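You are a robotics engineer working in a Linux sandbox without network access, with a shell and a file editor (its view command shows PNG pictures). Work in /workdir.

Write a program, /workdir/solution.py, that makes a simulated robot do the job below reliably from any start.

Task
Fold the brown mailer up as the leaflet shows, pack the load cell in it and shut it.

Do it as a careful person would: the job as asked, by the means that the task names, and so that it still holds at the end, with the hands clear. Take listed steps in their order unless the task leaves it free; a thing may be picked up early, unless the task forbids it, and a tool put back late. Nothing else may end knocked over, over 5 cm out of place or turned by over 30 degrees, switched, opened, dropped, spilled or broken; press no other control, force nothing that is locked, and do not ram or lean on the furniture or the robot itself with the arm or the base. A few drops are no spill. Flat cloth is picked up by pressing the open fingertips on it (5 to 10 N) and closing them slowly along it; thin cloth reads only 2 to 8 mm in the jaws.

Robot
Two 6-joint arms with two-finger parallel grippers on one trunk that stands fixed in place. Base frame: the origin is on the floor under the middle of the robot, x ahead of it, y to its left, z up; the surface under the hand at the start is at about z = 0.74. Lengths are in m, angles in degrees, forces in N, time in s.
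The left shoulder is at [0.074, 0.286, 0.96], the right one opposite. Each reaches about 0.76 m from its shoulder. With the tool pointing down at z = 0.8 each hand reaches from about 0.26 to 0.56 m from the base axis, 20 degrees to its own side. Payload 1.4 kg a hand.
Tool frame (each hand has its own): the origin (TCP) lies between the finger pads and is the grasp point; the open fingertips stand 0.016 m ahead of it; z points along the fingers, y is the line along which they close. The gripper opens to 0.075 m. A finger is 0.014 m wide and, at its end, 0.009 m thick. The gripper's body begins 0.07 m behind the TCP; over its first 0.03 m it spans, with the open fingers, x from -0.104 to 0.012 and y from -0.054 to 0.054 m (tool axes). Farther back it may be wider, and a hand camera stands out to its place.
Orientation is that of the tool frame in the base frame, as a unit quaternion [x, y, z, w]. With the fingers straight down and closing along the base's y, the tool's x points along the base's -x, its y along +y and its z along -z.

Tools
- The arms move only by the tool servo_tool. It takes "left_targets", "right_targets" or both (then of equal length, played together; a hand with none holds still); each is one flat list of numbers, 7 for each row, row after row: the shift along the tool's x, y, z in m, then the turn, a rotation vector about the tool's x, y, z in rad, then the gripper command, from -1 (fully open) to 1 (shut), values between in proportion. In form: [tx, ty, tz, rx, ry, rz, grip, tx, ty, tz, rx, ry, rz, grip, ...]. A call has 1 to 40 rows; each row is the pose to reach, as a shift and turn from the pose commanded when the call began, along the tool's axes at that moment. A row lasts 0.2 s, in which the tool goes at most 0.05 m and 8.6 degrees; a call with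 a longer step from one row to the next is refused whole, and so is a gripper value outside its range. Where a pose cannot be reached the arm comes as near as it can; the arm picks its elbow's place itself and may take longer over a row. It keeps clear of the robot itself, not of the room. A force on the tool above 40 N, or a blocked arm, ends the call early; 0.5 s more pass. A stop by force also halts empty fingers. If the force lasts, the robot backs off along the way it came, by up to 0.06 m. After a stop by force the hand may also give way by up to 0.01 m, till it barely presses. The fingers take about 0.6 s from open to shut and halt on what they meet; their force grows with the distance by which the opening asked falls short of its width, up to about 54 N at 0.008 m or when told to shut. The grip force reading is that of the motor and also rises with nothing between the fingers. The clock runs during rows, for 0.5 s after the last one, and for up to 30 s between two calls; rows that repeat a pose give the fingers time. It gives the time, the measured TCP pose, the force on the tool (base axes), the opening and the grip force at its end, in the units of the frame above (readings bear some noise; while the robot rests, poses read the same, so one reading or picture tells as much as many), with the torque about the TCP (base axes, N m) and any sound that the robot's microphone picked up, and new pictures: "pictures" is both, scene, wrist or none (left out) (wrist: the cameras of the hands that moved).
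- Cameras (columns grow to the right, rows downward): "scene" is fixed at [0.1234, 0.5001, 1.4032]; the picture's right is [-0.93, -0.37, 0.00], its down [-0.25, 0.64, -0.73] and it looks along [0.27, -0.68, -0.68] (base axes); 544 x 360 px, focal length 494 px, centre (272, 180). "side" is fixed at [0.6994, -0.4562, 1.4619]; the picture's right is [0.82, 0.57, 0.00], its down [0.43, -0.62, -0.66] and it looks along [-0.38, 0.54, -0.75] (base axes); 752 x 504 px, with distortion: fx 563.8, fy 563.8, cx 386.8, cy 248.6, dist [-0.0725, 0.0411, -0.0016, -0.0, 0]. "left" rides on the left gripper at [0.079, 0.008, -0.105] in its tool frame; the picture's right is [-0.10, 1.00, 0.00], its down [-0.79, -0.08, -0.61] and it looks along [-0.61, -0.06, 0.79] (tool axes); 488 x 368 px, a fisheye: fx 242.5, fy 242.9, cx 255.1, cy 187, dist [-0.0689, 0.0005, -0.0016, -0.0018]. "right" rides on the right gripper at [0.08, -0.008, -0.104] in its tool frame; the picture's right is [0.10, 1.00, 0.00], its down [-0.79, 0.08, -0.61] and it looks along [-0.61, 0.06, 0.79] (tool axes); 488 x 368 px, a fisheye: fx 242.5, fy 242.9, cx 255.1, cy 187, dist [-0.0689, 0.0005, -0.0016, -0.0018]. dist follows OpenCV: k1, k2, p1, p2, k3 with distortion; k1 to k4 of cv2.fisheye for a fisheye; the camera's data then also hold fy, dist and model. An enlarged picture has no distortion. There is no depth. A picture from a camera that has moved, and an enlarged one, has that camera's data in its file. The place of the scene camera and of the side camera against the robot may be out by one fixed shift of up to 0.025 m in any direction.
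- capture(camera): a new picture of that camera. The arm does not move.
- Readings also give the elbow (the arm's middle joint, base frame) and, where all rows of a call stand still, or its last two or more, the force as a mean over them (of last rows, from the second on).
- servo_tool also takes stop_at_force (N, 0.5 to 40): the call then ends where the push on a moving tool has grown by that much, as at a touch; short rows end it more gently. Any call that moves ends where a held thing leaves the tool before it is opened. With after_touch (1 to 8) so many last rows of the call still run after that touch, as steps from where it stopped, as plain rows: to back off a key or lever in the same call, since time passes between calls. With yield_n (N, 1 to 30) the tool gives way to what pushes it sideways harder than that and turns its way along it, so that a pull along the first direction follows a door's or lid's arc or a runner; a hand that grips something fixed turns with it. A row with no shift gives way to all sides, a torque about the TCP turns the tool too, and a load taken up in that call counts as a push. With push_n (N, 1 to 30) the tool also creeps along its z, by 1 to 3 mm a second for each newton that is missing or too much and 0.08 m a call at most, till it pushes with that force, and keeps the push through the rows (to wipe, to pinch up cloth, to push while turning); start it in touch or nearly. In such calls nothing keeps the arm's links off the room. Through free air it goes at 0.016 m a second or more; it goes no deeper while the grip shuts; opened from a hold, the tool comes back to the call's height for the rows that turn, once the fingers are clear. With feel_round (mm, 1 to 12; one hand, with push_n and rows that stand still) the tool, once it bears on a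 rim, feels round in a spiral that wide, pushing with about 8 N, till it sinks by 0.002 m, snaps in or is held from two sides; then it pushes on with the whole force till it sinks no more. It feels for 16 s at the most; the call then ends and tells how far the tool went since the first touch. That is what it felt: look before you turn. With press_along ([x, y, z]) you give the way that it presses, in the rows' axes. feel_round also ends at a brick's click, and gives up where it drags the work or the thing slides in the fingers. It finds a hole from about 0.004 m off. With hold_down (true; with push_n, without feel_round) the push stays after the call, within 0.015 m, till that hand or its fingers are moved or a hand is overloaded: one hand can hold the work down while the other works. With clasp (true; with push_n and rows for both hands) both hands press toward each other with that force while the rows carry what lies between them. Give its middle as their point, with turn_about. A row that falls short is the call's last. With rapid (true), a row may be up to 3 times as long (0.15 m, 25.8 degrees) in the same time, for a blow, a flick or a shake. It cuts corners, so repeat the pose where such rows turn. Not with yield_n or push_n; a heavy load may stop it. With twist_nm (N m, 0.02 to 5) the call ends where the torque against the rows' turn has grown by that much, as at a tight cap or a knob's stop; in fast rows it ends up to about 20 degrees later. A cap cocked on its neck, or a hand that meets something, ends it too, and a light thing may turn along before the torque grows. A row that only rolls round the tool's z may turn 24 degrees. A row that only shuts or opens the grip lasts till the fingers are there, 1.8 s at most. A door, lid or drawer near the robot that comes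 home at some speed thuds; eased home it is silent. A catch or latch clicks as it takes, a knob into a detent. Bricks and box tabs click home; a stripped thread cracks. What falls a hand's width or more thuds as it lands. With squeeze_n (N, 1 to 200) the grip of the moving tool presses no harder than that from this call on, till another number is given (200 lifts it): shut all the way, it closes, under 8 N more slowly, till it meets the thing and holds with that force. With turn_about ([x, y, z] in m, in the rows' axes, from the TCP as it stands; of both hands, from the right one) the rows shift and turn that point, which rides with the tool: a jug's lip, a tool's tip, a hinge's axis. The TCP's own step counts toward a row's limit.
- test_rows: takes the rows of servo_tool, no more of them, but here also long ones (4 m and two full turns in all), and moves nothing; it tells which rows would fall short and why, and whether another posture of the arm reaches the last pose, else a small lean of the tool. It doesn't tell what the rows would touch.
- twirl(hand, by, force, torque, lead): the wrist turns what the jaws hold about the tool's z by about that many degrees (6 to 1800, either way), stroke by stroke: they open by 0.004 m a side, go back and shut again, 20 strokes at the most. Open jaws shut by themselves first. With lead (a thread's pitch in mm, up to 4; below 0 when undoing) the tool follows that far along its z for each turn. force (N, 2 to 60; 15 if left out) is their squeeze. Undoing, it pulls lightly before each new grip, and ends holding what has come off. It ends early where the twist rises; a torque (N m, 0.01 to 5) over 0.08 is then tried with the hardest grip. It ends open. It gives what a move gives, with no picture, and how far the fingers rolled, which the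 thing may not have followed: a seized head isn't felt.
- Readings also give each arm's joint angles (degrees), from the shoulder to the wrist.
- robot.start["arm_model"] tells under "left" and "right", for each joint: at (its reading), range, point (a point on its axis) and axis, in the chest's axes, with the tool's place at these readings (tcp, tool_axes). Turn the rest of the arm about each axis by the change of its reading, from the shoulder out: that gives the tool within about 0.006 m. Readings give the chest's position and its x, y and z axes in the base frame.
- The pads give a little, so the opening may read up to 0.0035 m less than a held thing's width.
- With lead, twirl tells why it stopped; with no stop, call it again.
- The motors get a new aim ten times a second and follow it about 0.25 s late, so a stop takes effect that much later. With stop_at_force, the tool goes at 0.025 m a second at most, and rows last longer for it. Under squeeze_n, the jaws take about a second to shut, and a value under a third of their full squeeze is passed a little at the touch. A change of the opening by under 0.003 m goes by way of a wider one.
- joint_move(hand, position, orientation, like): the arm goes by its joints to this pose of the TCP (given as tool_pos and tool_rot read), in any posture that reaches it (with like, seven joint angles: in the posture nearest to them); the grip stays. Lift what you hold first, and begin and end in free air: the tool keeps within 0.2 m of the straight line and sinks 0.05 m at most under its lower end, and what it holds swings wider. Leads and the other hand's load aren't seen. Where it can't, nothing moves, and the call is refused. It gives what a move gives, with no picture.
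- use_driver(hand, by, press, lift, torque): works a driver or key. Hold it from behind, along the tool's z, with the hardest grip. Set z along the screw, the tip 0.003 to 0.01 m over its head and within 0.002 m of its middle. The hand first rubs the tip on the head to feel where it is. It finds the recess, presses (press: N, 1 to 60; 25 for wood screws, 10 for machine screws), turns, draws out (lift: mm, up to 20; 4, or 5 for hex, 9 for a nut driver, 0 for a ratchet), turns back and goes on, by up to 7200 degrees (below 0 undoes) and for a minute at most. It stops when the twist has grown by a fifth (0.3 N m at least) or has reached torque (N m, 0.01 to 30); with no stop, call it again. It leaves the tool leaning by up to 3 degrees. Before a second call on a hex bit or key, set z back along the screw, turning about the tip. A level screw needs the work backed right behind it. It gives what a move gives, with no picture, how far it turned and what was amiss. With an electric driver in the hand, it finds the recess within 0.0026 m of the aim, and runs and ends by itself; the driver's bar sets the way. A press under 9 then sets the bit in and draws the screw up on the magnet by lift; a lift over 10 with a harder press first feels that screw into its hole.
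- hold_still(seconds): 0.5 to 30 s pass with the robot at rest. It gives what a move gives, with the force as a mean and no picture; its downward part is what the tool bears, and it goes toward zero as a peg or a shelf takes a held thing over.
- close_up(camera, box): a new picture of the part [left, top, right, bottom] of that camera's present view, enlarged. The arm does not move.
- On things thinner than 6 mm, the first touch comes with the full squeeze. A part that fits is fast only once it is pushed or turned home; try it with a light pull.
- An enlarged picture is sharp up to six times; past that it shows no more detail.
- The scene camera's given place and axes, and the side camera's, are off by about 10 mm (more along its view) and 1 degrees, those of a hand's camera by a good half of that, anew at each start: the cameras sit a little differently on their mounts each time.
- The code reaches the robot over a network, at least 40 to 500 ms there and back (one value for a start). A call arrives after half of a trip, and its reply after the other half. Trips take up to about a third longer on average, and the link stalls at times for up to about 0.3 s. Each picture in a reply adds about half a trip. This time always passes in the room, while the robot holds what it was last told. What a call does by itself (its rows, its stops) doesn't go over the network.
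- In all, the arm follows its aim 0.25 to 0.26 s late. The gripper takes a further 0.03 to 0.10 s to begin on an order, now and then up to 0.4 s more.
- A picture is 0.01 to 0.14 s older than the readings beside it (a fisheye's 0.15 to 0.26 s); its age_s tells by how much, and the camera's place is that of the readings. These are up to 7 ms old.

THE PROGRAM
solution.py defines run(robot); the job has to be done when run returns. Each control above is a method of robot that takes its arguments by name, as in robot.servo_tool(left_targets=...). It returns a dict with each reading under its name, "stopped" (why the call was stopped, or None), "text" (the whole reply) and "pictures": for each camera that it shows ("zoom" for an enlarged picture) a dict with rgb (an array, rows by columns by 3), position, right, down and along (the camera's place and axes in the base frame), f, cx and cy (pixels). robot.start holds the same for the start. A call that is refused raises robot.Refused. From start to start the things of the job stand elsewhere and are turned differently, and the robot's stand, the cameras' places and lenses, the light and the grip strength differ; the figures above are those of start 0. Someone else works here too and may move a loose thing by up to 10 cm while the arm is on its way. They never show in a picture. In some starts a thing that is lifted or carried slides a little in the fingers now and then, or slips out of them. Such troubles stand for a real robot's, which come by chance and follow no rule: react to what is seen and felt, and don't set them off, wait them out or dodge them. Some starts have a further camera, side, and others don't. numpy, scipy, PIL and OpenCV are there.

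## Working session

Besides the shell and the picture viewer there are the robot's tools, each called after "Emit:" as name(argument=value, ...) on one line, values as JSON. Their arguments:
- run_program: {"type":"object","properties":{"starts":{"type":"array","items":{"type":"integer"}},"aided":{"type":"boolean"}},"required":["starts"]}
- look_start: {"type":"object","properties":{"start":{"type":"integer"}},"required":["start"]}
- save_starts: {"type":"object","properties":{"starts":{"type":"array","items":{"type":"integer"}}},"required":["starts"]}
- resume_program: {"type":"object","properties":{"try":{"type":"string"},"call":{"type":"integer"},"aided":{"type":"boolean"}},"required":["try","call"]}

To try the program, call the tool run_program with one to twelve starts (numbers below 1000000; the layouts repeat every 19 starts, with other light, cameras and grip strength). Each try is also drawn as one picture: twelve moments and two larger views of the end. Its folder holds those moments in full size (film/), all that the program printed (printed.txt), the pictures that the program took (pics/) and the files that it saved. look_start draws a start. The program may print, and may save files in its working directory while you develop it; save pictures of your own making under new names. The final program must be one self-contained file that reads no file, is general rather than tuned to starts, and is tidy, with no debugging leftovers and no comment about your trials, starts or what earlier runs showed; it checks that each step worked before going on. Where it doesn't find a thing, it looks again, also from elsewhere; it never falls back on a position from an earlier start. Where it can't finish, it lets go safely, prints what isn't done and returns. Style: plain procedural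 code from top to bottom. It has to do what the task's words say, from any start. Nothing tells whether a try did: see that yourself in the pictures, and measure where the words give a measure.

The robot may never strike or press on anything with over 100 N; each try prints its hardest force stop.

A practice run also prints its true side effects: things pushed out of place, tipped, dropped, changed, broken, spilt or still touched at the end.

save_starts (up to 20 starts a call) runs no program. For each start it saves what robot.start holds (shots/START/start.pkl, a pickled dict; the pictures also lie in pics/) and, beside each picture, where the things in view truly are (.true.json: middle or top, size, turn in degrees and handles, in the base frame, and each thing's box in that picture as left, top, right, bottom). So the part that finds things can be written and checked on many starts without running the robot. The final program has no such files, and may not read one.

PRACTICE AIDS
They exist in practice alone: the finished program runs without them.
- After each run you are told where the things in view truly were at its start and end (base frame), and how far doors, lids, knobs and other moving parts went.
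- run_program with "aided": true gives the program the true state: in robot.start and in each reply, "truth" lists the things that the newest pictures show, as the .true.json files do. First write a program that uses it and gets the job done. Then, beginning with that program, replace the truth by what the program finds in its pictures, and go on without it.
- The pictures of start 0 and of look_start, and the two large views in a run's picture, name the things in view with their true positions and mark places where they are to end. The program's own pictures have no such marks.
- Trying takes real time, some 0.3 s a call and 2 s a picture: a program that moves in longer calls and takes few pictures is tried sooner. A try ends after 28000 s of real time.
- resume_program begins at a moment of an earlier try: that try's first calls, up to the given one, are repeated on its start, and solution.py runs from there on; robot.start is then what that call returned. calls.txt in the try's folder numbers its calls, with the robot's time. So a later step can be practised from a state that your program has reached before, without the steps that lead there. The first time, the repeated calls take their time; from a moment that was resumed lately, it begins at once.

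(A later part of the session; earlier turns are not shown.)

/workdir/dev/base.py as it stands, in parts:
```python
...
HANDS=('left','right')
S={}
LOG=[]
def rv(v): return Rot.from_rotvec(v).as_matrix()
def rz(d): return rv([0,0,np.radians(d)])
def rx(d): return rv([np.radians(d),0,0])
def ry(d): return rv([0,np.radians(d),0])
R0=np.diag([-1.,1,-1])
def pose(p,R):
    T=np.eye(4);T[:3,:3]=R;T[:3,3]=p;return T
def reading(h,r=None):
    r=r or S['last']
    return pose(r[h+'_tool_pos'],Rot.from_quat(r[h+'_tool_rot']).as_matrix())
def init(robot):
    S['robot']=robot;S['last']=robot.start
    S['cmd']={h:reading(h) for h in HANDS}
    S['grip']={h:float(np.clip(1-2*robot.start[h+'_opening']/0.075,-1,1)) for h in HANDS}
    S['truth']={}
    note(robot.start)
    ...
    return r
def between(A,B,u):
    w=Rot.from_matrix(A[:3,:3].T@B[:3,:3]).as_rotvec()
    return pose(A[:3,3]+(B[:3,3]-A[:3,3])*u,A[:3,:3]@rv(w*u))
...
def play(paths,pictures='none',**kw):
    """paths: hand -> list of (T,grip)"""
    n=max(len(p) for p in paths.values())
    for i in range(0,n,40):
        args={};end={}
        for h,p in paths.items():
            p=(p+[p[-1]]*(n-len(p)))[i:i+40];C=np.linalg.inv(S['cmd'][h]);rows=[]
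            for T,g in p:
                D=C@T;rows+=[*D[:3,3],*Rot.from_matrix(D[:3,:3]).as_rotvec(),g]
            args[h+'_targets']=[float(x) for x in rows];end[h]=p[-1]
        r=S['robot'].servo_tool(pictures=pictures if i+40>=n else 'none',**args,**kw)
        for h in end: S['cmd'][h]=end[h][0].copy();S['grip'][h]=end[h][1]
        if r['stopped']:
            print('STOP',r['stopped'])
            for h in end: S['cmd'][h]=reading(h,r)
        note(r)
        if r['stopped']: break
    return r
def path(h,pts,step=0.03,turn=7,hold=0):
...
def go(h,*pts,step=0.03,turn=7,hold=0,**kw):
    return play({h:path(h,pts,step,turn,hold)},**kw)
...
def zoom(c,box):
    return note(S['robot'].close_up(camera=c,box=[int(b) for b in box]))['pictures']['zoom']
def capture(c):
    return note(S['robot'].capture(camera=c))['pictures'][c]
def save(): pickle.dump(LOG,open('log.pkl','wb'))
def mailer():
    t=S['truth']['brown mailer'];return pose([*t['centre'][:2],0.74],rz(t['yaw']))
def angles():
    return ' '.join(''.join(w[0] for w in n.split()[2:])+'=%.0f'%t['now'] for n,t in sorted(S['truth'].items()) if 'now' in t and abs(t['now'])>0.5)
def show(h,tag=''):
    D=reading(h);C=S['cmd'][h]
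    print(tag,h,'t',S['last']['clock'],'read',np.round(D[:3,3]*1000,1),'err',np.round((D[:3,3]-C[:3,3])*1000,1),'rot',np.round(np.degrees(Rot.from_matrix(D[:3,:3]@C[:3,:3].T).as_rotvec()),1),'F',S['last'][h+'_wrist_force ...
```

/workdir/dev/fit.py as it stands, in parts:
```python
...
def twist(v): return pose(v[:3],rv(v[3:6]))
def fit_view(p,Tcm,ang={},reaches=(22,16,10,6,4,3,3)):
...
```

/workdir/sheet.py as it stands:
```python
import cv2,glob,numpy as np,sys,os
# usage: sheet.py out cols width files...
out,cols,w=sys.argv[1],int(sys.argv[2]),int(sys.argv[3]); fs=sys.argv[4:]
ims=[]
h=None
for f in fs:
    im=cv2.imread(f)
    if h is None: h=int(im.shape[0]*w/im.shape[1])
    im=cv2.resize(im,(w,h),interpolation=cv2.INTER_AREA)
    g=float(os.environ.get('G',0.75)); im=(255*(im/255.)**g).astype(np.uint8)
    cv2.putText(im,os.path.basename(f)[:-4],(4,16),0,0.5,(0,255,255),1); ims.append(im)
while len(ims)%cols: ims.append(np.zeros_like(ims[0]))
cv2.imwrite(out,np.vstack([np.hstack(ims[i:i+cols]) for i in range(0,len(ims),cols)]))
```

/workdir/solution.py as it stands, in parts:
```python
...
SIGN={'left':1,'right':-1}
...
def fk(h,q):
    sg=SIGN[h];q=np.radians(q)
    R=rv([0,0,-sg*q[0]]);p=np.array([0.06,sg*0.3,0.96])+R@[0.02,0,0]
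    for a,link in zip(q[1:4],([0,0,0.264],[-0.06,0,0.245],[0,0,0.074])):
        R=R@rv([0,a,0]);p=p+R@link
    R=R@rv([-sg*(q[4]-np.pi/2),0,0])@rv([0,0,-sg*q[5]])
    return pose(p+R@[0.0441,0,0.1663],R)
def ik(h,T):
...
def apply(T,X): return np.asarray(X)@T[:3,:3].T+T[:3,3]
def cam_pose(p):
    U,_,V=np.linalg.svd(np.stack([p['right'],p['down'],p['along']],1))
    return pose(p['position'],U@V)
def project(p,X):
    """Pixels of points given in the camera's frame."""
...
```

View /workdir/pics/a.png

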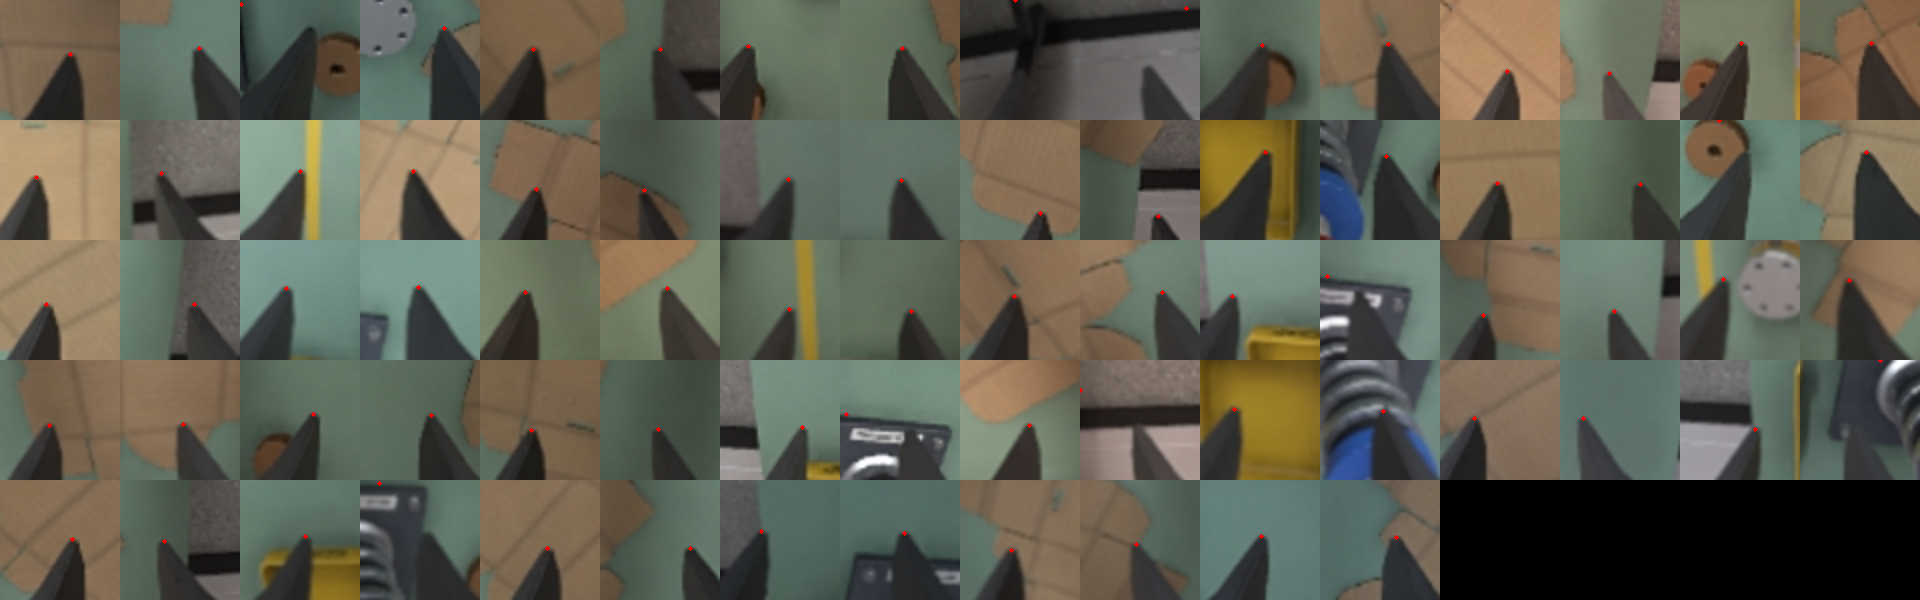

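```bash
cd /workdir/dev; python3 - <<'E'
s=open('base.py').read()
a=s.index('def init(robot)');b=s.index('def between')
s=s[:a]+'''import copy,base64,time,traceback
from scipy.optimize import least_squares
np.set_printoptions(suppress=True,linewidth=200,precision=1)
STATE=None
TXT=open('out.txt','a') if __name__!='__main__' else None
def say(*a):
    print(*a,file=TXT,flush=True)
def run(robot):
    global ROBOT
    ROBOT=robot
    if STATE: S.update(pickle.loads(base64.b64decode(STATE)))
    else:
        S['last']=robot.start
        S['cmd']={h:reading(h) for h in HANDS}
        S['grip']={h:float(np.clip(1-2*robot.start[h+'_opening']/0.075,-1,1)) for h in HANDS}
        S['truth']={};S['n']=-1;S['dq']={h:np.zeros(6) for h in HANDS}
        note(robot.start)
    try: main()
    except Exception:
        say(traceback.format_exc());print(traceback.format_exc()[-300:])
    finally:
        mark('end');pickle.dump(LOG,open('log.pkl','wb'));pickle.dump(MARKS,open('marks.pkl','wb'))
MARKS={}
def mark(name):
    MARKS[name]=copy.deepcopy(S);say('== mark',name,'call',S['n'],'t',S['last']['clock'])
def note(r):
    S['n']+=1
    if 'left_tool_pos' in r: S['last']={k:v for k,v in r.items() if k!='pictures'}
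    for t in r.get('truth',[]) or []: S['truth'][t['name']]=t
    LOG.append((S['n'],r,{h:S['cmd'][h].copy() for h in HANDS},copy.deepcopy(S.get('belief'))))
    return r
'''+s[b:]
s=s.replace("S['robot']","ROBOT").replace("def save(): pickle.dump(LOG,open('log.pkl','wb'))\n","").replace("print('STOP',r['stopped'])","say('STOP',r['stopped'])").replace("    print(tag,h,","    say(tag,h,")
s=s.replace("        note(r)\n        if r['stopped']: break","        for k in r:\n            if 'reach' in k or 'sound' in k or 'heard' in k: say('!!',k,r[k])\n        note(r)\n        if r['stopped']: break")
open('base.py','w').write(s)
E
cat > mk.py <<'E'
import sys,pickle,base64,glob,os
os.chdir('/workdir/dev')
libs=[l for l in 'base kin vis fit cal mov'.split() if os.path.exists(l+'.py')]
s=''.join(open(f+'.py').read() for f in libs+sys.argv[1].split('+'))
if len(sys.argv)>2:
    d=glob.glob(f'/workdir/runs/{int(sys.argv[2]):03d}_*')[0]
    st=pickle.load(open(d+'/marks.pkl','rb'))[sys.argv[3]]
    s=s.replace('STATE=None','STATE=%r'%base64.b64encode(pickle.dumps(st)).decode())
    print('resume',os.path.basename(d),'call',st['n'])
open('/workdir/solution.py','w').write(s)
E
cat > cal.py <<'E'

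TIP=np.array([0.005,0.0385,0.016])
def find_tip(gray,guess):
    K=4;x0,y0=np.round(guess).astype(int)-[30,32]
    w=cv2.resize(gray[y0:y0+80,x0:x0+60],None,fx=K,fy=K,interpolation=cv2.INTER_CUBIC)
    dark=np.percentile(w[-10*K:],15);light=np.percentile(w[:25*K],40)
    n,lab,st,_=cv2.connectedComponentsWithStats((w<dark+0.5*(light-dark)).astype(np.uint8))
    v,u=np.nonzero(lab==1+np.argmax(st[1:,4]));top=v<v.min()+1.5*K
    return np.array([u[top].mean()+.5,v.min()+.5])/K-.5+[x0,y0]
def calibrate(views,M0):
    """views: (hand, tool reading, picture, mailer in camera frame)"""
    X0={};tips={};lens={}
    for h in HANDS:
        mine=[v for v in views if v[0]==h]
        X0[h]=np.linalg.inv(mine[-1][1])@cam_pose(mine[-1][2]);lens[h]={k:v for k,v in mine[-1][2].items() if k!='rgb'}
        gray=np.median([v[2]['rgb'].mean(-1) for v in mine],0).astype(np.float32)
        tips[h]=np.array([find_tip(gray,project(lens[h],apply(np.linalg.inv(X0[h]),TIP*[1,s,1]))) for s in(-1,1)])
    Q=[ik(v[0],v[1])[0] for v in views]
    def unpack(P):
        return M0@pose([P[0],P[1],0],rv([0,0,P[2]])),{h:np.degrees(P[3+12*i:9+12*i]) for i,h in enumerate(HANDS)},{h:X0[h]@twist(P[9+12*i:15+12*i]) for i,h in enumerate(HANDS)}
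    prior=np.array([.03,.03,.1]+2*([.035]*6+[.006,.006,.009]+[.01]*3))
    def res(P):
        M,dq,X=unpack(P);out=[]
        for q,(h,_,_,Tcm) in zip(Q,views):
            G=fk(h,q+dq[h]);E=G@X[h]@Tcm@np.linalg.inv(M);tip=apply(G,[0,0,.016])
            out+=[*(apply(E,tip)-tip)*1000,*np.degrees(Rot.from_matrix(E[:3,:3]).as_rotvec())*4]
        for h in HANDS: out+=list(3*(project(lens[h],apply(np.linalg.inv(X[h]),[TIP*[1,-1,1],TIP]))-tips[h]).ravel())
        return np.r_[out,0.7*P/prior]
    s=least_squares(res,np.zeros(27),loss='soft_l1',f_scale=1.5,x_scale=prior)
    M,S['dq'],S['X']=unpack(s.x);S['lens']=lens
    say('cal',s.x[:3]*[1000,1000,57.3],S['dq'],s.x[9:15]*([1000]*3+[57.3]*3),s.x[21:27]*([1000]*3+[57.3]*3))
    say(s.fun[:6*len(views)].reshape(-1,6).std(0),np.abs(s.fun[:6*len(views)]).max(),s.fun[6*len(views):6*len(views)+8]/3)
    return M
def true_pose(h,r=None): return fk(h,ik(h,reading(h,r))[0]+S['dq'][h])
E
cat > e3.py <<'E'
def resync(h,T):
    r=ROBOT.joint_move(hand=h,position=T[:3,3].tolist(),orientation=Rot.from_matrix(T[:3,:3]).as_quat().tolist())
    S['cmd'][h]=T.copy();note(r);show(h,'jm')
def main():
    M=mailer();c=M[:3,3];views=[]
    for h in HANDS: resync(h,pose([0.27,SIGN[h]*0.3,1.0],R0))
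    for h,sg in (('left',1),('right',-1)):
        az=np.degrees(np.arctan2(c[1]-sg*.3,c[0]-.06))
        for (dx,dy,z,yaw,tilt,roll) in [(0,0,.16,0,-10,0),(-.03,.06,.08,50,-10,0),(.03,-.05,.07,-50,-15,0),(.05,0,.1,0,-30,20),(-.06,0,.07,0,5,-20),(0,-.06,.12,20,-30,0)]:
            T=pose(c+rz(az)@[dx,dy,z],rz(az)@ry(tilt)@rx(roll)@rz(yaw)@R0)
            assert ik(h,T)[1]>1,ik(h,T)
            p=go(h,T,hold=2,pictures='wrist')['pictures'][h]
            say(h,ik(h,reading(h))[0]-ik(h,T)[0])
            Tcm,n,N,e,_=fit_view(p,np.linalg.inv(cam_pose(p))@M);views.append((h,reading(h),p,Tcm))
        go(h,pose([0.27,sg*0.3,0.95],R0))
    S['M']=calibrate(views,M)
    mark('cal')
    for h in HANDS:
        q0=np.array([30,40,80,40,90,0.])
        go(h,fk(h,q0))
        for d in (3,-3,-2.75,-2.5,-2.25,-2,-1.5,-1,0,1,0.5,0,-0.5,-1):
            go(h,fk(h,q0+d),step=.01,turn=2)
            say(h,d,np.round((ik(h,reading(h))[0]-q0-d)*10,1),S['last'][h+'_wrist_force'])
        note(ROBOT.hold_still(seconds=2))
        say(h,d,np.round((ik(h,reading(h))[0]-q0-d)*10,1))
        go(h,pose([0.27,SIGN[h]*0.3,0.95],R0))
E
python3 mk.py e3
```

```text
(no output)
```

Emit:
run_program(starts=[10], aided=true)

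```text
start 10: the program ran to its end; ended at 99 s after 50 calls; force stops 0; side effects: none; picture: runs/008_start10/film.png
truly, at the start (base frame, m): brown mailer middle [0.4, 0.043, 0.741], turned -73.0 degrees; load cell middle [0.547, -0.141, 0.758], turned 27.0 degrees; brown mailer inside top [0.404, 0.044, 0.743], turned -73.0 degrees; brown mailer left front ear middle [0.31, 0.108, 0.741], turned to -0.0 degrees (shut 90.0, open 0.0); red cable nut middle [0.435, -0.377, 0.897], turned -90.0 degrees; brown mailer left outer wall middle [0.371, 0.137, 0.741], turned to -0.0 degrees (shut 90.0, open 0.0); cable bushing middle [0.435, -0.377, 0.881], turned -90.0 degrees; brown mailer left wall top middle [0.363, 0.163, 0.741], turned to -0.0 degrees (shut 90.0, open 0.0); brown mailer front wall middle [0.335, 0.023, 0.741], turned to 0.0 degrees (shut 90.0, open 0.0); blue head plate middle [0.435, -0.377, 0.869], turned -90.0 degrees; brown mailer left inner wall middle [0.355, 0.189, 0.741], turned to -0.0 degrees (shut 90.0, open 0.0); rubber middle [0.435, -0.377, 0.855], turned -90.0 degrees; neck disc middle [0.435, -0.377, 0.842], turned -90.0 degrees; brown mailer left back ear middle [0.438, 0.148, 0.741], turned to 0.0 degrees (shut 90.0, open 0.0); rubber middle [0.435, -0.377, 0.83], turned -90.0 degrees; brown mailer back wall middle [0.466, 0.064, 0.741], turned to -0.0 degrees (shut 90.0, open 0.0)
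truly, at the end (base frame, m): brown mailer middle [0.4, 0.043, 0.741], turned -73.0 degrees; load cell middle [0.547, -0.141, 0.758], turned 27.0 degrees; brown mailer inside top [0.404, 0.044, 0.743], turned -73.0 degrees; red cable nut middle [0.435, -0.377, 0.897], turned -90.0 degrees; cable bushing middle [0.435, -0.377, 0.881], turned -90.0 degrees; blue head plate middle [0.435, -0.377, 0.869], turned -90.0 degrees; rubber middle [0.435, -0.377, 0.855], turned -90.0 degrees; neck disc middle [0.435, -0.377, 0.842], turned -90.0 degrees; rubber middle [0.435, -0.377, 0.83], turned -90.0 degrees; neck disc middle [0.435, -0.377, 0.817], turned -90.0 degrees; rubber middle [0.435, -0.377, 0.805], turned -90.0 degrees; neck disc middle [0.435, -0.377, 0.792], turned -90.0 degrees; rubber middle [0.435, -0.377, 0.78], turned -90.0 degrees; brown mailer left inner wall middle [0.355, 0.189, 0.741], turned to -0.0 degrees (shut 90.0, open 0.0); brown mailer left wall top middle [0.363, 0.163, 0.741], turned to -0.0 degrees (shut 90.0, open 0.0); brown mailer left outer wall middle [0.371, 0.137, 0.741], turned to -0.0 degrees (shut 90.0, open 0.0)
truly, parts that move: brown mailer left front ear turns from 90 (shut) to 0 (open) degrees: -0 at the start, -0 to -0 on the way, -0 at the end; brown mailer left outer wall turns from 90 (shut) to 0 (open) degrees: -0 at the start, -0 to -0 on the way, -0 at the end; brown mailer left wall top turns from 90 (shut) to 0 (open) degrees: -0 at the start, -0 to -0 on the way, -0 at the end; brown mailer front wall turns from 90 (shut) to 0 (open) degrees: 0 at the start, 0 to 0 on the way, 0 at the end; brown mailer left inner wall turns from 90 (shut) to 0 (open) degrees: -0 at the start, -0 to -0 on the way, -0 at the end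; brown mailer left back ear turns from 90 (shut) to 0 (open) degrees: 0 at the start, 0 to 0 on the way, 0 at the end; brown mailer back wall turns from 90 (shut) to 0 (open) degrees: -0 at the start, -0 to -0 on the way, -0 at the end; brown mailer right outer wall turns from 90 (shut) to 0 (open) degrees: -0 at the start, -0 to -0 on the way, -0 at the end
```

```bash
cd /workdir; cat runs/008*/out.txt; tail -1 runs/008*/calls.txt
```

```text
jm left t 1.2 read [272.2 301.7 999.4] err [ 2.2  1.7 -0.6] rot [ 0.7 -0.1  0.1] F [5.8, -1.6, 3.7]
jm right t 2.5 read [ 272.8 -299.6  999. ] err [ 2.8  0.4 -1. ] rot [ 0.3 -0.3  0.1] F [5.2, -0.8, 2.1]
left [-0.2 -0.4  0.4  0.  -0.3  0.2]
left [ 0.1  0.1 -0.1  0.1  0.3 -0.2]
left [-0.2 -0.2 -0.1  0.4 -0.2  0.1]
left [ 0.1  0.4  0.1 -0.  -0.4 -0.3]
left [ 0.1 -0.3  0.2 -0.2  0.3  0.2]
left [-0.3  0.4 -0.4  0.3 -0.5 -0.1]
right [-0.2 -0.6  0.7 -0.6 -0.1  0.1]
right [-0.2  0.5 -0.2  0.2 -0.3  0. ]
right [ 0.2 -0.5  0.2  0.   0.3 -0.1]
right [-0.2  0.7  0.   0.3  0.3  0.3]
right [-0.2 -0.7  0.6 -0.4 -0.1 -0. ]
right [ 0.1  0.4 -0.4  0.4  0.4  0.3]
cal [ 8.5 -0.1 -1.2] {'left': array([ 1.8, -0.9,  1.1, -3. ,  0.6, -2.1]), 'right': array([-0.4, -0.1,  0.8,  0.8,  3.4,  1.6])} [-1.8 -0.3 13.6 -0.2  0.1  0.2] [ 7.2  1.6  1.2 -0.4  0.3  0.5]
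[1.5 1.4 0.7 0.6 0.7 1. ] 3.1202605038481437 [ 0.3  0.  -0.2  0.   0.2  0.  -0.2  0. ]
== mark cal call 16 t 48.2
left 3 [-2.4 -2.4 -2.3  0.8 -1.8 -2.1] [6.2, -5.0, -0.3]
left -3 [1.  5.7 1.2 2.4 1.9 0.6] [0.3, -0.3, -2.7]
left -2.75 [ 1.3  3.1  1.  -1.9  1.2 -1.8] [-5.5, 4.4, -1.9]
left -2.5 [-1.2  0.7 -0.3 -2.  -0.8 -4.2] [3.6, -1.0, 1.0]
left -2.25 [-1.9 -1.9  1.9 -4.5 -1.5 -1.7] [-2.8, 2.7, -0.9]
left -2 [-2.3 -1.9 -3.7  0.8 -3.5 -2.9] [0.8, -0.4, 0.9]
left -1.5 [ 0.2 -2.5 -3.4 -0.8  0.5  0.5] [0.3, 0.7, 1.3]
left -1 [-0.2 -2.8 -0.3 -0.9  1.3 -1.5] [-2.9, 2.9, -0.6]
left 0 [-1.4 -5.2  1.2 -2.6 -1.3 -1.7] [7.5, -3.8, -0.1]
left 1 [-3.7 -4.3  0.5 -2.2 -2.2 -1.7] [6.2, -3.1, 0.0]
left 0.5 [-0.5  1.5  3.4 -2.1  1.  -1.9] [-6.0, 2.7, -1.2]
left 0 [1.2 4.  3.5 1.  2.1 3.5] [1.6, -1.2, -0.8]
left -0.5 [ 1.1  3.2  2.8 -0.4  1.4  2.4] [8.9, -5.4, -0.7]
left -1 [ 0.2  5.   0.8  0.7  0.2 -0.4] [2.0, -2.3, -0.2]
left -1 [ 0.2  5.1  0.9  0.6  0.2 -0.4]
right 3 [-1.9 -6.7  3.  -3.1 -3.5 -4.1] [0.8, 0.1, 0.9]
right -3 [1.9 3.7 1.9 1.9 3.6 0.1] [-8.8, -3.6, -1.9]
right -2.75 [ 0.   0.4  0.5 -3.  -1.7 -1.4] [2.3, 1.3, 0.3]
right -2.5 [-1.  -0.2  0.7 -3.7 -0.8 -0.6] [-0.5, -1.2, 0.4]
right -2.25 [-1.5 -2.5 -0.3 -1.9 -2.6 -2.2] [-0.7, -0.7, 2.7]
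right -2 [-2.5 -3.4  0.3 -0.7 -3.4 -0.9] [-8.5, -4.4, -0.9]
right -1.5 [-0.5 -2.2 -0.5 -3.  -0.8 -3.6] [0.0, -0.7, 0.2]
right -1 [-1.4 -2.7 -1.2 -1.1 -3.6 -1.7] [1.6, 0.3, 1.3]
right 0 [-2.6 -4.5  2.3 -1.8 -1.2 -2.6] [-9.2, -5.4, -1.0]
right 1 [-1.3 -5.5  0.5 -4.3 -1.1 -3.1] [4.3, 2.3, 1.2]
right 0.5 [ 1.1 -0.8  2.   1.6  2.   2.9] [6.9, 4.9, -0.7]
right 0 [ 2.1  4.  -0.2  3.2  1.   0.9] [-3.0, -1.8, -1.6]
right -0.5 [ 1.1  4.1 -0.1  1.2  0.5  3.7] [8.4, 7.1, -0.1]
right -1 [2.7 4.4 2.3 1.7 4.1 1.3] [-5.3, -1.9, -2.7]
right -1 [2.7 4.7 0.9 2.8 4.1 1.3]
== mark end call 50 t 99.1
50 99.1 s servo_tool
```

```bash
cd /workdir/dev; cat > mov.py <<'E'

def to_cmd(h,T):
    q,m=ik(h,T);q=q-S['dq'][h];C=fk(h,q)
    if ik(h,C)[1]<1 or m<-5: raise RuntimeError(f'out of reach {h} {q} {T[:3,3]}')
    return C
def mm(*p): return np.array(p,float)/1000
def at(p,R,pt=(0,0,16)):
    """Tool pose (world) that puts the tool point pt (mm) at p (mm, mailer frame), R in the mailer frame."""
    return S['M']@pose(mm(*p)-R@mm(*pt),R)
def mv(h,*pts,**kw):
    return go(h,*[(to_cmd(h,p[0]),p[1]) if isinstance(p,tuple) else to_cmd(h,p) for p in pts],**kw)
def where(h,pt=(0,0,16)): return apply(np.linalg.inv(S['M'])@true_pose(h),mm(*pt))*1000
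def aim(h,pt=(0,0,16)): return apply(np.linalg.inv(S['M'])@fk(h,ik(h,S['cmd'][h])[0]+S['dq'][h]),mm(*pt))*1000
def rep(h,tag='',pt=(0,0,16)):
    t=S['truth']['brown mailer']
    say(tag,h,'t',S['last']['clock'],'aim',aim(h,pt),'at',where(h,pt),'F',S['M'][:3,:3].T@np.array(S['last'].get(h+'_mean force',S['last'][h+'_wrist_force'])),'|',angles(),t['centre'],t['yaw'],t['tilt'])
def snap(c='scene',r=0.16,p=(0,0,30)):
    P=ROBOT.start['pictures'].get(c) if c not in S.setdefault('cams',{}) else S['cams'][c]
    if P is None: P=capture(c)
    S['cams'][c]={k:v for k,v in P.items() if k!='rgb'}
    X=apply(np.linalg.inv(cam_pose(P))@S['M'],mm(*p));q=project(P,X);w=P['f']*r/X[2]
    W,H=(544,360) if c=='scene' else (752,504)
    return zoom(c,[max(0,q[0]-w),max(0,q[1]-w*.66),min(W,q[0]+w),min(H,q[1]+w*.66)])
E
cat > e4.py <<'E'
def main():
    RL=rz(73-35)@ry(-20)@R0
    mv('left',(at((-40,0,80),RL),1),at((-40,0,15),RL))
    for z in (8,4,0,-4,-8,-12):
        mv('left',at((-40,0,z),RL),hold=2);rep('left')
    mark('hold')
    pt=(1,-38,16)
    RR=rz(90)@rx(40)@R0
    mv('right',at((190,-22,60),RR,pt),at((190,-22,12),RR,pt))
    for z in (6,3,0,-3,-6):
        mv('right',at((190,-22,z),RR,pt),hold=2,pictures='wrist' if z==-6 else 'none');rep('right','',pt)
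    for x,z in ((182,-3),(176,-3),(170,-3),(165,-3),(162,3),(160,10),(155,20),(145,30)):
        mv('right',at((x,-22,z),RR,pt),step=.004,hold=1,pictures='wrist');rep('right','',pt)
    snap(p=(100,0,0))
E
python3 mk.py e4 8 cal
```

```text
resume 008_start10 call 16
```

Emit:
resume_program(try="008_start10", call=16, aided=true)

```text
start 10: the program ran to its end; ended at 78 s after 23 calls; force stops 0; side effects: cell box is still touched; picture: runs/009_start10/film.png
truly, at the start (base frame, m): brown mailer middle [0.4, 0.043, 0.741], turned -73.0 degrees; load cell middle [0.547, -0.141, 0.758], turned 27.0 degrees; brown mailer inside top [0.404, 0.044, 0.743], turned -73.0 degrees; brown mailer left front ear middle [0.31, 0.108, 0.741], turned to -0.0 degrees (shut 90.0, open 0.0); red cable nut middle [0.435, -0.377, 0.897], turned -90.0 degrees; brown mailer left outer wall middle [0.371, 0.137, 0.741], turned to -0.0 degrees (shut 90.0, open 0.0); cable bushing middle [0.435, -0.377, 0.881], turned -90.0 degrees; brown mailer left wall top middle [0.363, 0.163, 0.741], turned to -0.0 degrees (shut 90.0, open 0.0); brown mailer front wall middle [0.335, 0.023, 0.741], turned to 0.0 degrees (shut 90.0, open 0.0); blue head plate middle [0.435, -0.377, 0.869], turned -90.0 degrees; brown mailer left inner wall middle [0.355, 0.189, 0.741], turned to -0.0 degrees (shut 90.0, open 0.0); rubber middle [0.435, -0.377, 0.855], turned -90.0 degrees; neck disc middle [0.435, -0.377, 0.842], turned -90.0 degrees; brown mailer left back ear middle [0.438, 0.148, 0.741], turned to 0.0 degrees (shut 90.0, open 0.0); rubber middle [0.435, -0.377, 0.83], turned -90.0 degrees; brown mailer back wall middle [0.466, 0.064, 0.741], turned to -0.0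 degrees (shut 90.0, open 0.0)
truly, at the end (base frame, m): brown mailer middle [0.401, 0.043, 0.741], turned -73.0 degrees; load cell middle [0.548, -0.138, 0.758], turned 23.0 degrees; brown mailer inside top [0.404, 0.044, 0.743], turned -73.0 degrees; brown mailer left outer wall middle [0.371, 0.137, 0.741], turned to 0.0 degrees (shut 90.0, open 0.0); brown mailer right wall top middle [0.438, -0.077, 0.742], turned to -0.0 degrees (shut 90.0, open 0.0); brown mailer right inner wall middle [0.446, -0.103, 0.742], turned to -0.0 degrees (shut 90.0, open 0.0); brown mailer right outer wall middle [0.43, -0.051, 0.741], turned to -0.0 degrees (shut 90.0, open 0.0); brown mailer front wall middle [0.335, 0.023, 0.742], turned to 0.0 degrees (shut 90.0, open 0.0); brown mailer back wall middle [0.466, 0.063, 0.741], turned to 0.0 degrees (shut 90.0, open 0.0); brown mailer left front ear middle [0.31, 0.108, 0.742], turned to 0.0 degrees (shut 90.0, open 0.0); brown mailer left back ear middle [0.438, 0.147, 0.741], turned to 0.0 degrees (shut 90.0, open 0.0); brown mailer left wall top middle [0.363, 0.163, 0.742], turned to -0.0 degrees (shut 90.0, open 0.0); brown mailer right front ear middle [0.363, -0.061, 0.742], turned to -0.0 degrees (shut 90.0, open 0.0); brown mailer right back ear middle [0.491, -0.022, 0.742], turned to -0.0 degrees (shut 90.0, open 0.0); brown mailer left inner wall middle [0.355, 0.189, 0.742], turned to -0.0 degrees (shut 90.0, open 0.0); brown mailer left lid wing middle [0.507, 0.159, 0.741], turned to 0.0 degrees (shut 90.0, open 0.0)
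truly, parts that move: brown mailer left front ear turns from 90 (shut) to 0 (open) degrees: -0 at the start, -0 to -0 on the way, 0 at the end; brown mailer left outer wall turns from 90 (shut) to 0 (open) degrees: -0 at the start, -0 to -0 on the way, 0 at the end; brown mailer left wall top turns from 90 (shut) to 0 (open) degrees: -0 at the start, -0 to -0 on the way, -0 at the end; brown mailer front wall turns from 90 (shut) to 0 (open) degrees: 0 at the start, 0 to 0 on the way, 0 at the end; brown mailer left inner wall turns from 90 (shut) to 0 (open) degrees: -0 at the start, -0 to -0 on the way, -0 at the end; brown mailer left back ear turns from 90 (shut) to 0 (open) degrees: 0 at the start, 0 to 0 on the way, 0 at the end; brown mailer back wall turns from 90 (shut) to 0 (open) degrees: -0 at the start, -0 to -0 on the way, 0 at the end; brown mailer right outer wall turns from 90 (shut) to 0 (open) degrees: -0 at the start, -0 to -0 on the way, -0 at the end
```

```bash
cd /workdir; cat runs/009*/out.txt; tail -1 runs/009*/calls.txt
```

```text
 left t 51.7 aim [-40.   0.   8.] at [-38.9   1.5  10.5] F [-1.3 -0.7  2.2] |  [0.4, 0.043, 0.741] -73.0 0
 left t 52.9 aim [-40.  -0.   4.] at [-38.4   1.5   6.2] F [0.5 0.2 2.2] |  [0.4, 0.043, 0.741] -73.0 0
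 left t 54.2 aim [-40.  -0.  -0.] at [-38.9   1.5   5.6] F [-0.4 -0.4  4.3] |  [0.4, 0.043, 0.741] -73.0 0
 left t 55.4 aim [-40.   0.  -4.] at [-38.9   1.5   5.4] F [-1.5 -1.2  5.8] |  [0.4, 0.043, 0.741] -73.0 0
 left t 56.6 aim [-40.  -0.  -8.] at [-38.8   1.6   5.1] F [-2.8 -2.4  8.6] |  [0.4, 0.043, 0.741] -73.0 0
 left t 57.9 aim [-40.   0. -12.] at [-38.7   1.4   4.6] F [-3.5 -3.1 11.3] |  [0.4, 0.043, 0.741] -73.0 0
== mark hold call 23 t 57.9
 right t 61.9 aim [190. -22.   6.] at [191.4 -21.9   7.9] F [-0.5 -2.4  1.4] |  [0.4, 0.043, 0.741] -73.0 0
 right t 63.1 aim [190. -22.   3.] at [191.1 -21.8   4.9] F [ 0.1 -0.7  1. ] |  [0.4, 0.043, 0.741] -73.0 0
 right t 64.3 aim [190. -22.   0.] at [191.6 -21.4   4.3] F [-0.1 -1.6  3. ] |  [0.4, 0.043, 0.741] -73.0 0
 right t 65.6 aim [190. -22.  -3.] at [191.6 -21.2   3.9] F [ 0.3 -2.3  3.7] |  [0.4, 0.043, 0.741] -73.0 0
 right t 66.8 aim [190. -22.  -6.] at [191.3 -21.    3.7] F [ 0.6 -2.2  4.4] |  [0.4, 0.043, 0.741] -73.0 0
 right t 68.3 aim [182. -22.  -3.] at [190.2 -20.9   4.1] F [4.6 2.1 4.1] |  [0.4, 0.043, 0.741] -73.0 0
 right t 69.6 aim [176. -22.  -3.] at [189.4 -20.7   3.8] F [ 5.  -0.6  4.7] |  [0.4, 0.043, 0.741] -73.0 0
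 right t 70.9 aim [170. -22.  -3.] at [187.5 -20.    3.9] F [6.1 3.1 4.4] |  [0.4, 0.043, 0.741] -73.0 0
 right t 72.2 aim [165. -22.  -3.] at [172.5 -19.8   4.7] F [-0.2 -2.3  3. ] |  [0.4, 0.043, 0.741] -73.0 0
 right t 73.5 aim [162. -22.   3.] at [170.4 -19.8   5.4] F [ 1.3 -1.   1.7] |  [0.4, 0.043, 0.741] -73.0 0
 right t 74.8 aim [160. -22.  10.] at [169.7 -20.1   6. ] F [3.3 2.6 1.5] |  [0.4, 0.043, 0.741] -73.0 0
 right t 76.3 aim [155. -22.  20.] at [159.1 -20.9  14.9] F [ 0.2  2.8 -1.5] |  [0.4, 0.043, 0.741] -73.0 0
 right t 77.9 aim [145. -22.  30.] at [149.  -21.3  25.5] F [ 2.2  7.9 -2.5] |  [0.401, 0.043, 0.741] -73.0 0
== mark end call 39 t 77.9
39 78.3 s close_up
```

```bash
cd /workdir; python3 sheet.py pics/a.png 3 544 $(ls runs/009*/pics/*.png | tail -10 | sed -n '1,1p;3,5p;9,10p')
```

```text
(no output)
```

View /workdir/pics/a.png

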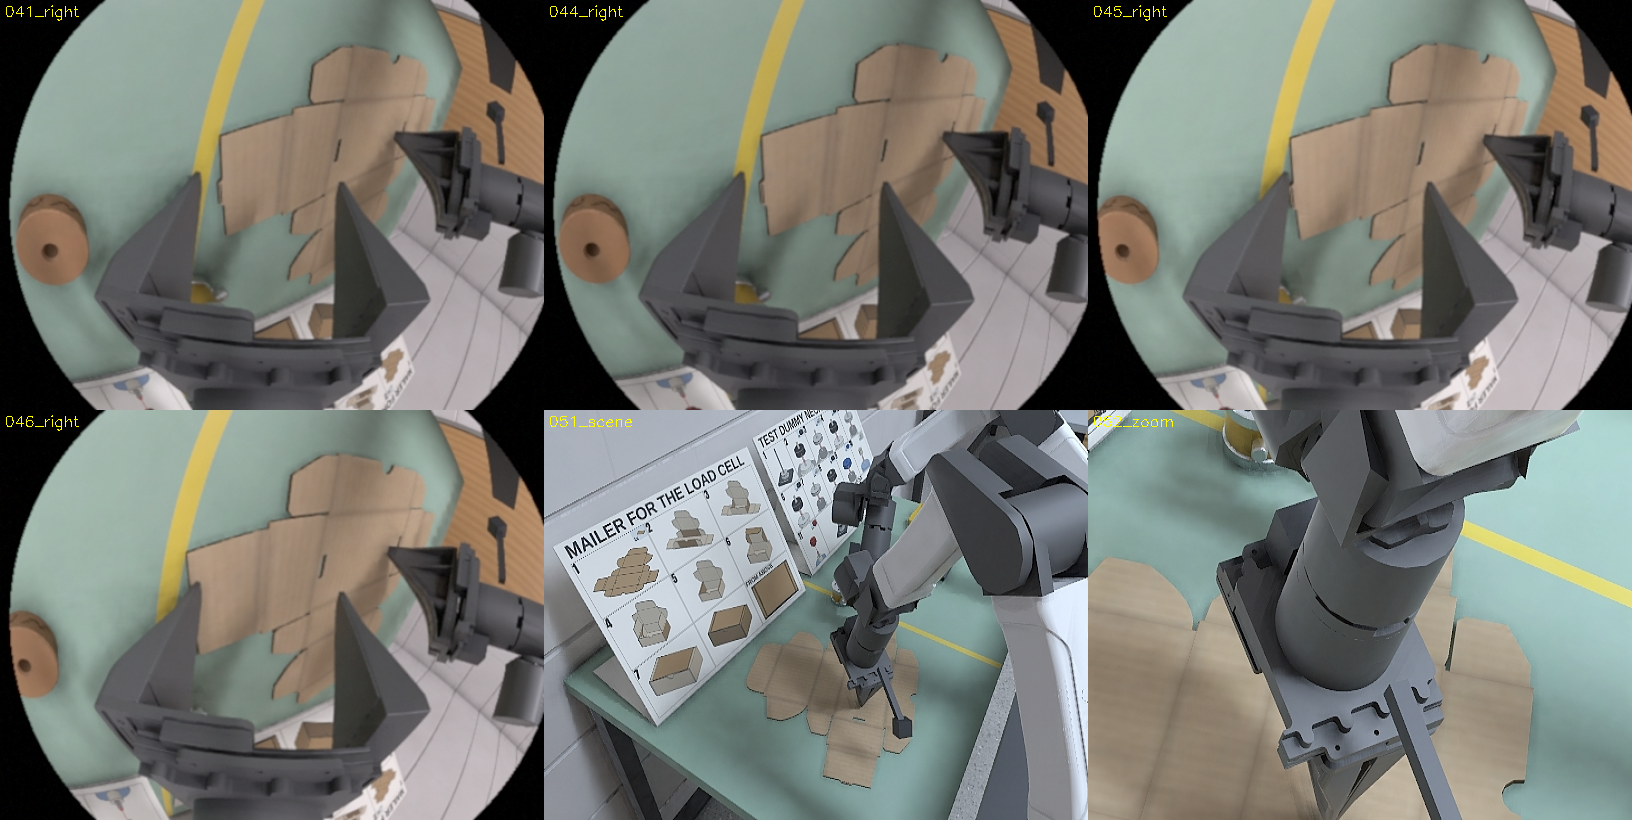

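```bash
cd /workdir/dev; cat > e4.py <<'E'
def main():
    RL=rz(73+45)@ry(-20)@R0
    mv('right',(at((30,0,80),RL),1),at((30,0,15),RL))
    for z in (4,-12):
        mv('right',at((30,0,z),RL),hold=2);rep('right')
    mark('hold')
    pt=(1,38,16);h='left'
    RR=rz(90)@rx(-40)@R0
    mv(h,at((-186,-22,60),RR,pt),at((-186,-22,12),RR,pt))
    for z in (6,3,0,-2):
        mv(h,at((-186,-22,z),RR,pt),hold=2,pictures='wrist' if z==-2 else 'none');rep(h,'',pt)
    for x,z in ((180,0),(174,0),(168,0),(163,0),(162,5),(160,10),(155,20),(145,30)):
        mv(h,at((-x,-22,z),RR,pt),step=.004,hold=1,pictures='wrist');rep(h,'',pt)
    snap(p=(-100,0,0))
E
python3 mk.py e4 8 cal
```

```text
resume 008_start10 call 16
```

Emit:
resume_program(try="008_start10", call=16, aided=true)

```text
start 10: the program ran to its end; ended at 73 s after 18 calls; force stops 0; side effects: cell box is still touched; picture: runs/010_start10/film.png
truly, at the start (base frame, m): brown mailer middle [0.4, 0.043, 0.741], turned -73.0 degrees; load cell middle [0.547, -0.141, 0.758], turned 27.0 degrees; brown mailer inside top [0.404, 0.044, 0.743], turned -73.0 degrees; brown mailer left front ear middle [0.31, 0.108, 0.741], turned to -0.0 degrees (shut 90.0, open 0.0); red cable nut middle [0.435, -0.377, 0.897], turned -90.0 degrees; brown mailer left outer wall middle [0.371, 0.137, 0.741], turned to -0.0 degrees (shut 90.0, open 0.0); cable bushing middle [0.435, -0.377, 0.881], turned -90.0 degrees; brown mailer left wall top middle [0.363, 0.163, 0.741], turned to -0.0 degrees (shut 90.0, open 0.0); brown mailer front wall middle [0.335, 0.023, 0.741], turned to 0.0 degrees (shut 90.0, open 0.0); blue head plate middle [0.435, -0.377, 0.869], turned -90.0 degrees; brown mailer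 left inner wall middle [0.355, 0.189, 0.741], turned to -0.0 degrees (shut 90.0, open 0.0); rubber middle [0.435, -0.377, 0.855], turned -90.0 degrees; neck disc middle [0.435, -0.377, 0.842], turned -90.0 degrees; brown mailer left back ear middle [0.438, 0.148, 0.741], turned to 0.0 degrees (shut 90.0, open 0.0); rubber middle [0.435, -0.377, 0.83], turned -90.0 degrees; brown mailer back wall middle [0.466, 0.064, 0.741], turned to -0.0 degrees (shut 90.0, open 0.0)
truly, at the end (base frame, m): brown mailer middle [0.401, 0.044, 0.741], turned -73.0 degrees; load cell middle [0.547, -0.141, 0.758], turned 27.0 degrees; brown mailer inside top [0.405, 0.045, 0.743], turned -73.0 degrees; brown mailer left wall top middle [0.363, 0.164, 0.742], turned to -0.0 degrees (shut 90.0, open 0.0); brown mailer right outer wall middle [0.43, -0.05, 0.741], turned to 0.0 degrees (shut 90.0, open 0.0); brown mailer left inner wall middle [0.355, 0.19, 0.742], turned to -0.0 degrees (shut 90.0, open 0.0); brown mailer left outer wall middle [0.372, 0.137, 0.742], turned to 0.0 degrees (shut 90.0, open 0.0); brown mailer front wall middle [0.336, 0.023, 0.742], turned to 0.0 degrees (shut 90.0, open 0.0); brown mailer back wall middle [0.466, 0.064, 0.741], turned to 0.0 degrees (shut 90.0, open 0.0); brown mailer left front ear middle [0.311, 0.108, 0.742], turned to -0.0 degrees (shut 90.0, open 0.0); brown mailer right front ear middle [0.363, -0.061, 0.742], turned to 0.0 degrees (shut 90.0, open 0.0); brown mailer right back ear middle [0.491, -0.021, 0.742], turned to 0.0 degrees (shut 90.0, open 0.0); brown mailer right wall top middle [0.438, -0.076, 0.742], turned to -0.0 degrees (shut 90.0, open 0.0); brown mailer left back ear middle [0.438, 0.148, 0.742], turned to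 0.0 degrees (shut 90.0, open 0.0); brown mailer right inner wall middle [0.446, -0.102, 0.742], turned to -0.0 degrees (shut 90.0, open 0.0); brown mailer lid middle [0.53, 0.084, 0.742], turned to -0.0 degrees (shut 90.0, open 0.0)
truly, parts that move: brown mailer left front ear turns from 90 (shut) to 0 (open) degrees: -0 at the start, -0 to -0 on the way, -0 at the end; brown mailer left outer wall turns from 90 (shut) to 0 (open) degrees: -0 at the start, -0 to -0 on the way, 0 at the end; brown mailer left wall top turns from 90 (shut) to 0 (open) degrees: -0 at the start, -0 to -0 on the way, -0 at the end; brown mailer front wall turns from 90 (shut) to 0 (open) degrees: 0 at the start, 0 to 0 on the way, 0 at the end; brown mailer left inner wall turns from 90 (shut) to 0 (open) degrees: -0 at the start, -0 to -0 on the way, -0 at the end; brown mailer left back ear turns from 90 (shut) to 0 (open) degrees: 0 at the start, 0 to 0 on the way, 0 at the end; brown mailer back wall turns from 90 (shut) to 0 (open) degrees: -0 at the start, -0 to -0 on the way, 0 at the end; brown mailer right outer wall turns from 90 (shut) to 0 (open) degrees: -0 at the start, -0 to -0 on the way, 0 at the end
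```

```bash
cd /workdir; cat runs/010*/out.txt;  python3 sheet.py pics/a.png 3 544 $(ls runs/010*/pics/*.png | tail -10 | sed -n '1,1p;4,5p;7,7p;8,8p;10,10p')
```

```text
 right t 52.5 aim [30. -0.  4.] at [30.3  1.7  6.8] F [0.1 0.  1.5] |  [0.4, 0.043, 0.741] -73.0 0
 right t 53.8 aim [ 30.  -0. -12.] at [29.8  2.6  4.8] F [ 0.7 -0.7  8.3] |  [0.401, 0.044, 0.741] -73.0 0
== mark hold call 19 t 53.8
 left t 57.4 aim [-186.  -22.    6.] at [-186.1  -20.6    6.9] F [-0.7  0.2  1.6] |  [0.401, 0.044, 0.741] -73.0 0
 left t 58.6 aim [-186.  -22.    3.] at [-186.2  -20.5    4.7] F [-1.7  0.2  3.9] |  [0.401, 0.044, 0.741] -73.0 0
 left t 59.9 aim [-186.  -22.    0.] at [-186.1  -20.7    4.6] F [-1.1  0.2  5.2] |  [0.401, 0.044, 0.741] -73.0 0
 left t 61.1 aim [-186.  -22.   -2.] at [-186.1  -20.7    4.6] F [-1.4  0.1  7.1] |  [0.401, 0.044, 0.741] -73.0 0
 left t 62.4 aim [-180.  -22.    0.] at [-185.5  -20.5    4.7] F [-5.9 -0.1  6. ] |  [0.401, 0.044, 0.741] -73.0 0
 left t 63.8 aim [-174.  -22.    0.] at [-185.   -20.7    4.5] F [-9.1  0.5  9.7] |  [0.401, 0.044, 0.741] -73.0 0
 left t 65.0 aim [-168.  -22.    0.] at [-184.3  -20.6    4.5] F [-11.3  -0.2  11.4] |  [0.401, 0.044, 0.741] -73.0 0
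 left t 66.3 aim [-163.  -22.    0.] at [-184.   -20.7    4.5] F [-13.2  -0.6  14.1] |  [0.401, 0.044, 0.741] -73.0 0
 left t 67.6 aim [-162.  -22.    5.] at [-170.3  -21.4    6.5] F [-2.4 -0.9  5.3] |  [0.401, 0.044, 0.741] -73.0 0
 left t 68.9 aim [-160.  -22.   10.] at [-170.1  -21.5    6.6] F [-3.9  0.5  0.4] |  [0.401, 0.044, 0.741] -73.0 0
 left t 70.4 aim [-155.  -22.   20.] at [-159.7  -21.1   15.3] F [-0.8 -0.1 -0.9] |  [0.401, 0.044, 0.741] -73.0 0
 left t 72.1 aim [-145.  -22.   30.] at [-148.6  -22.5   26.2] F [-0.2  0.5 -1.2] |  [0.401, 0.044, 0.741] -73.0 0
== mark end call 34 t 72.1
```

View /workdir/pics/a.png

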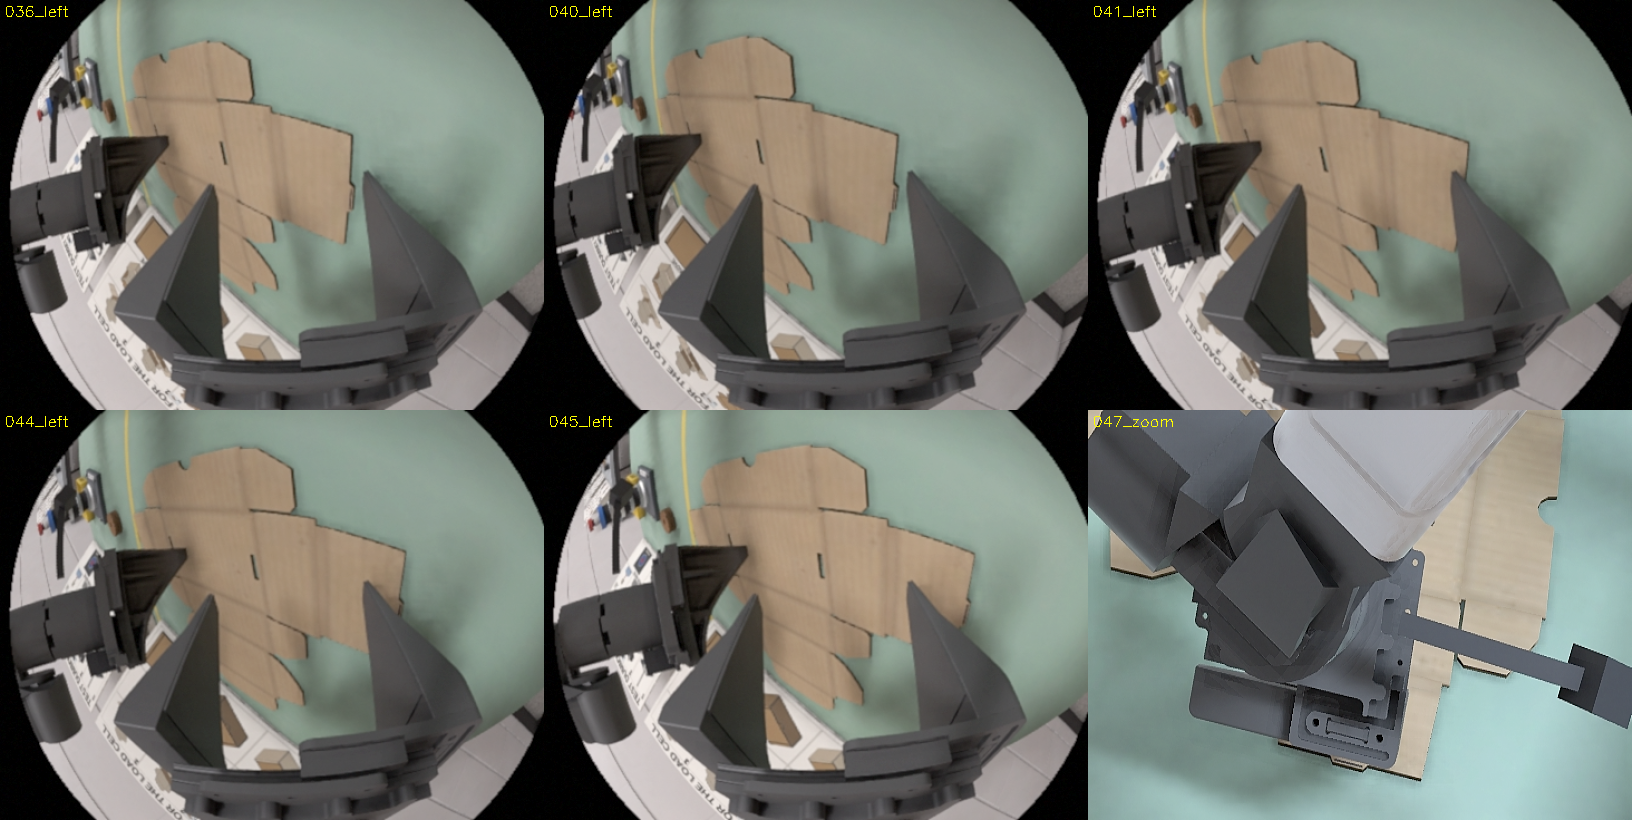

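```bash
cd /workdir/dev; cat > e5.py <<'E'
def seen(h,p):
    Tcm=np.linalg.inv(true_pose(h)@S['X'][h])@S['M']
    Tcm,n,N,e,_=fit_view(p,Tcm,reaches=(8,5,3,3))
    return np.linalg.inv(S['X'][h]@Tcm)
def main():
    h='left';out=[]
    for g,pt,angs in ((1,(0,0,16),[(0,0),(10,0),(25,0),(45,0),(-10,0),(-25,0),(-40,0),(0,-10),(0,-25),(0,-38),(0,10),(0,25)]),(-1,(0,38,16),[(-10,0),(-25,0),(-40,0),(-60,0)])):
        for roll,pitch in angs:
            R=rz(65)@ry(pitch)@rx(roll)@R0;P=np.array([-125,-75,0])
            try:
                mv(h,(at(P+[0,0,25],R,pt),g))
                r=mv(h,at(P+[0,0,8],R,pt),at(P+[0,0,-4],R,pt),step=.005,hold=2,pictures='wrist')
            except RuntimeError as e:
                say(e);continue
            G=seen(h,r['pictures'][h]);out.append((g,G))
            say(g,roll,pitch,'model',where(h,pt),'seen',apply(G,mm(*pt))*1000,'down in tool',np.round(-G[2,:3]*100),r['left_mean force'])
            mv(h,at(P+[0,0,25],R,pt))
    pickle.dump(out,open('touch.pkl','wb'))
E
python3 mk.py e5 8 cal
```

```text
resume 008_start10 call 16
```

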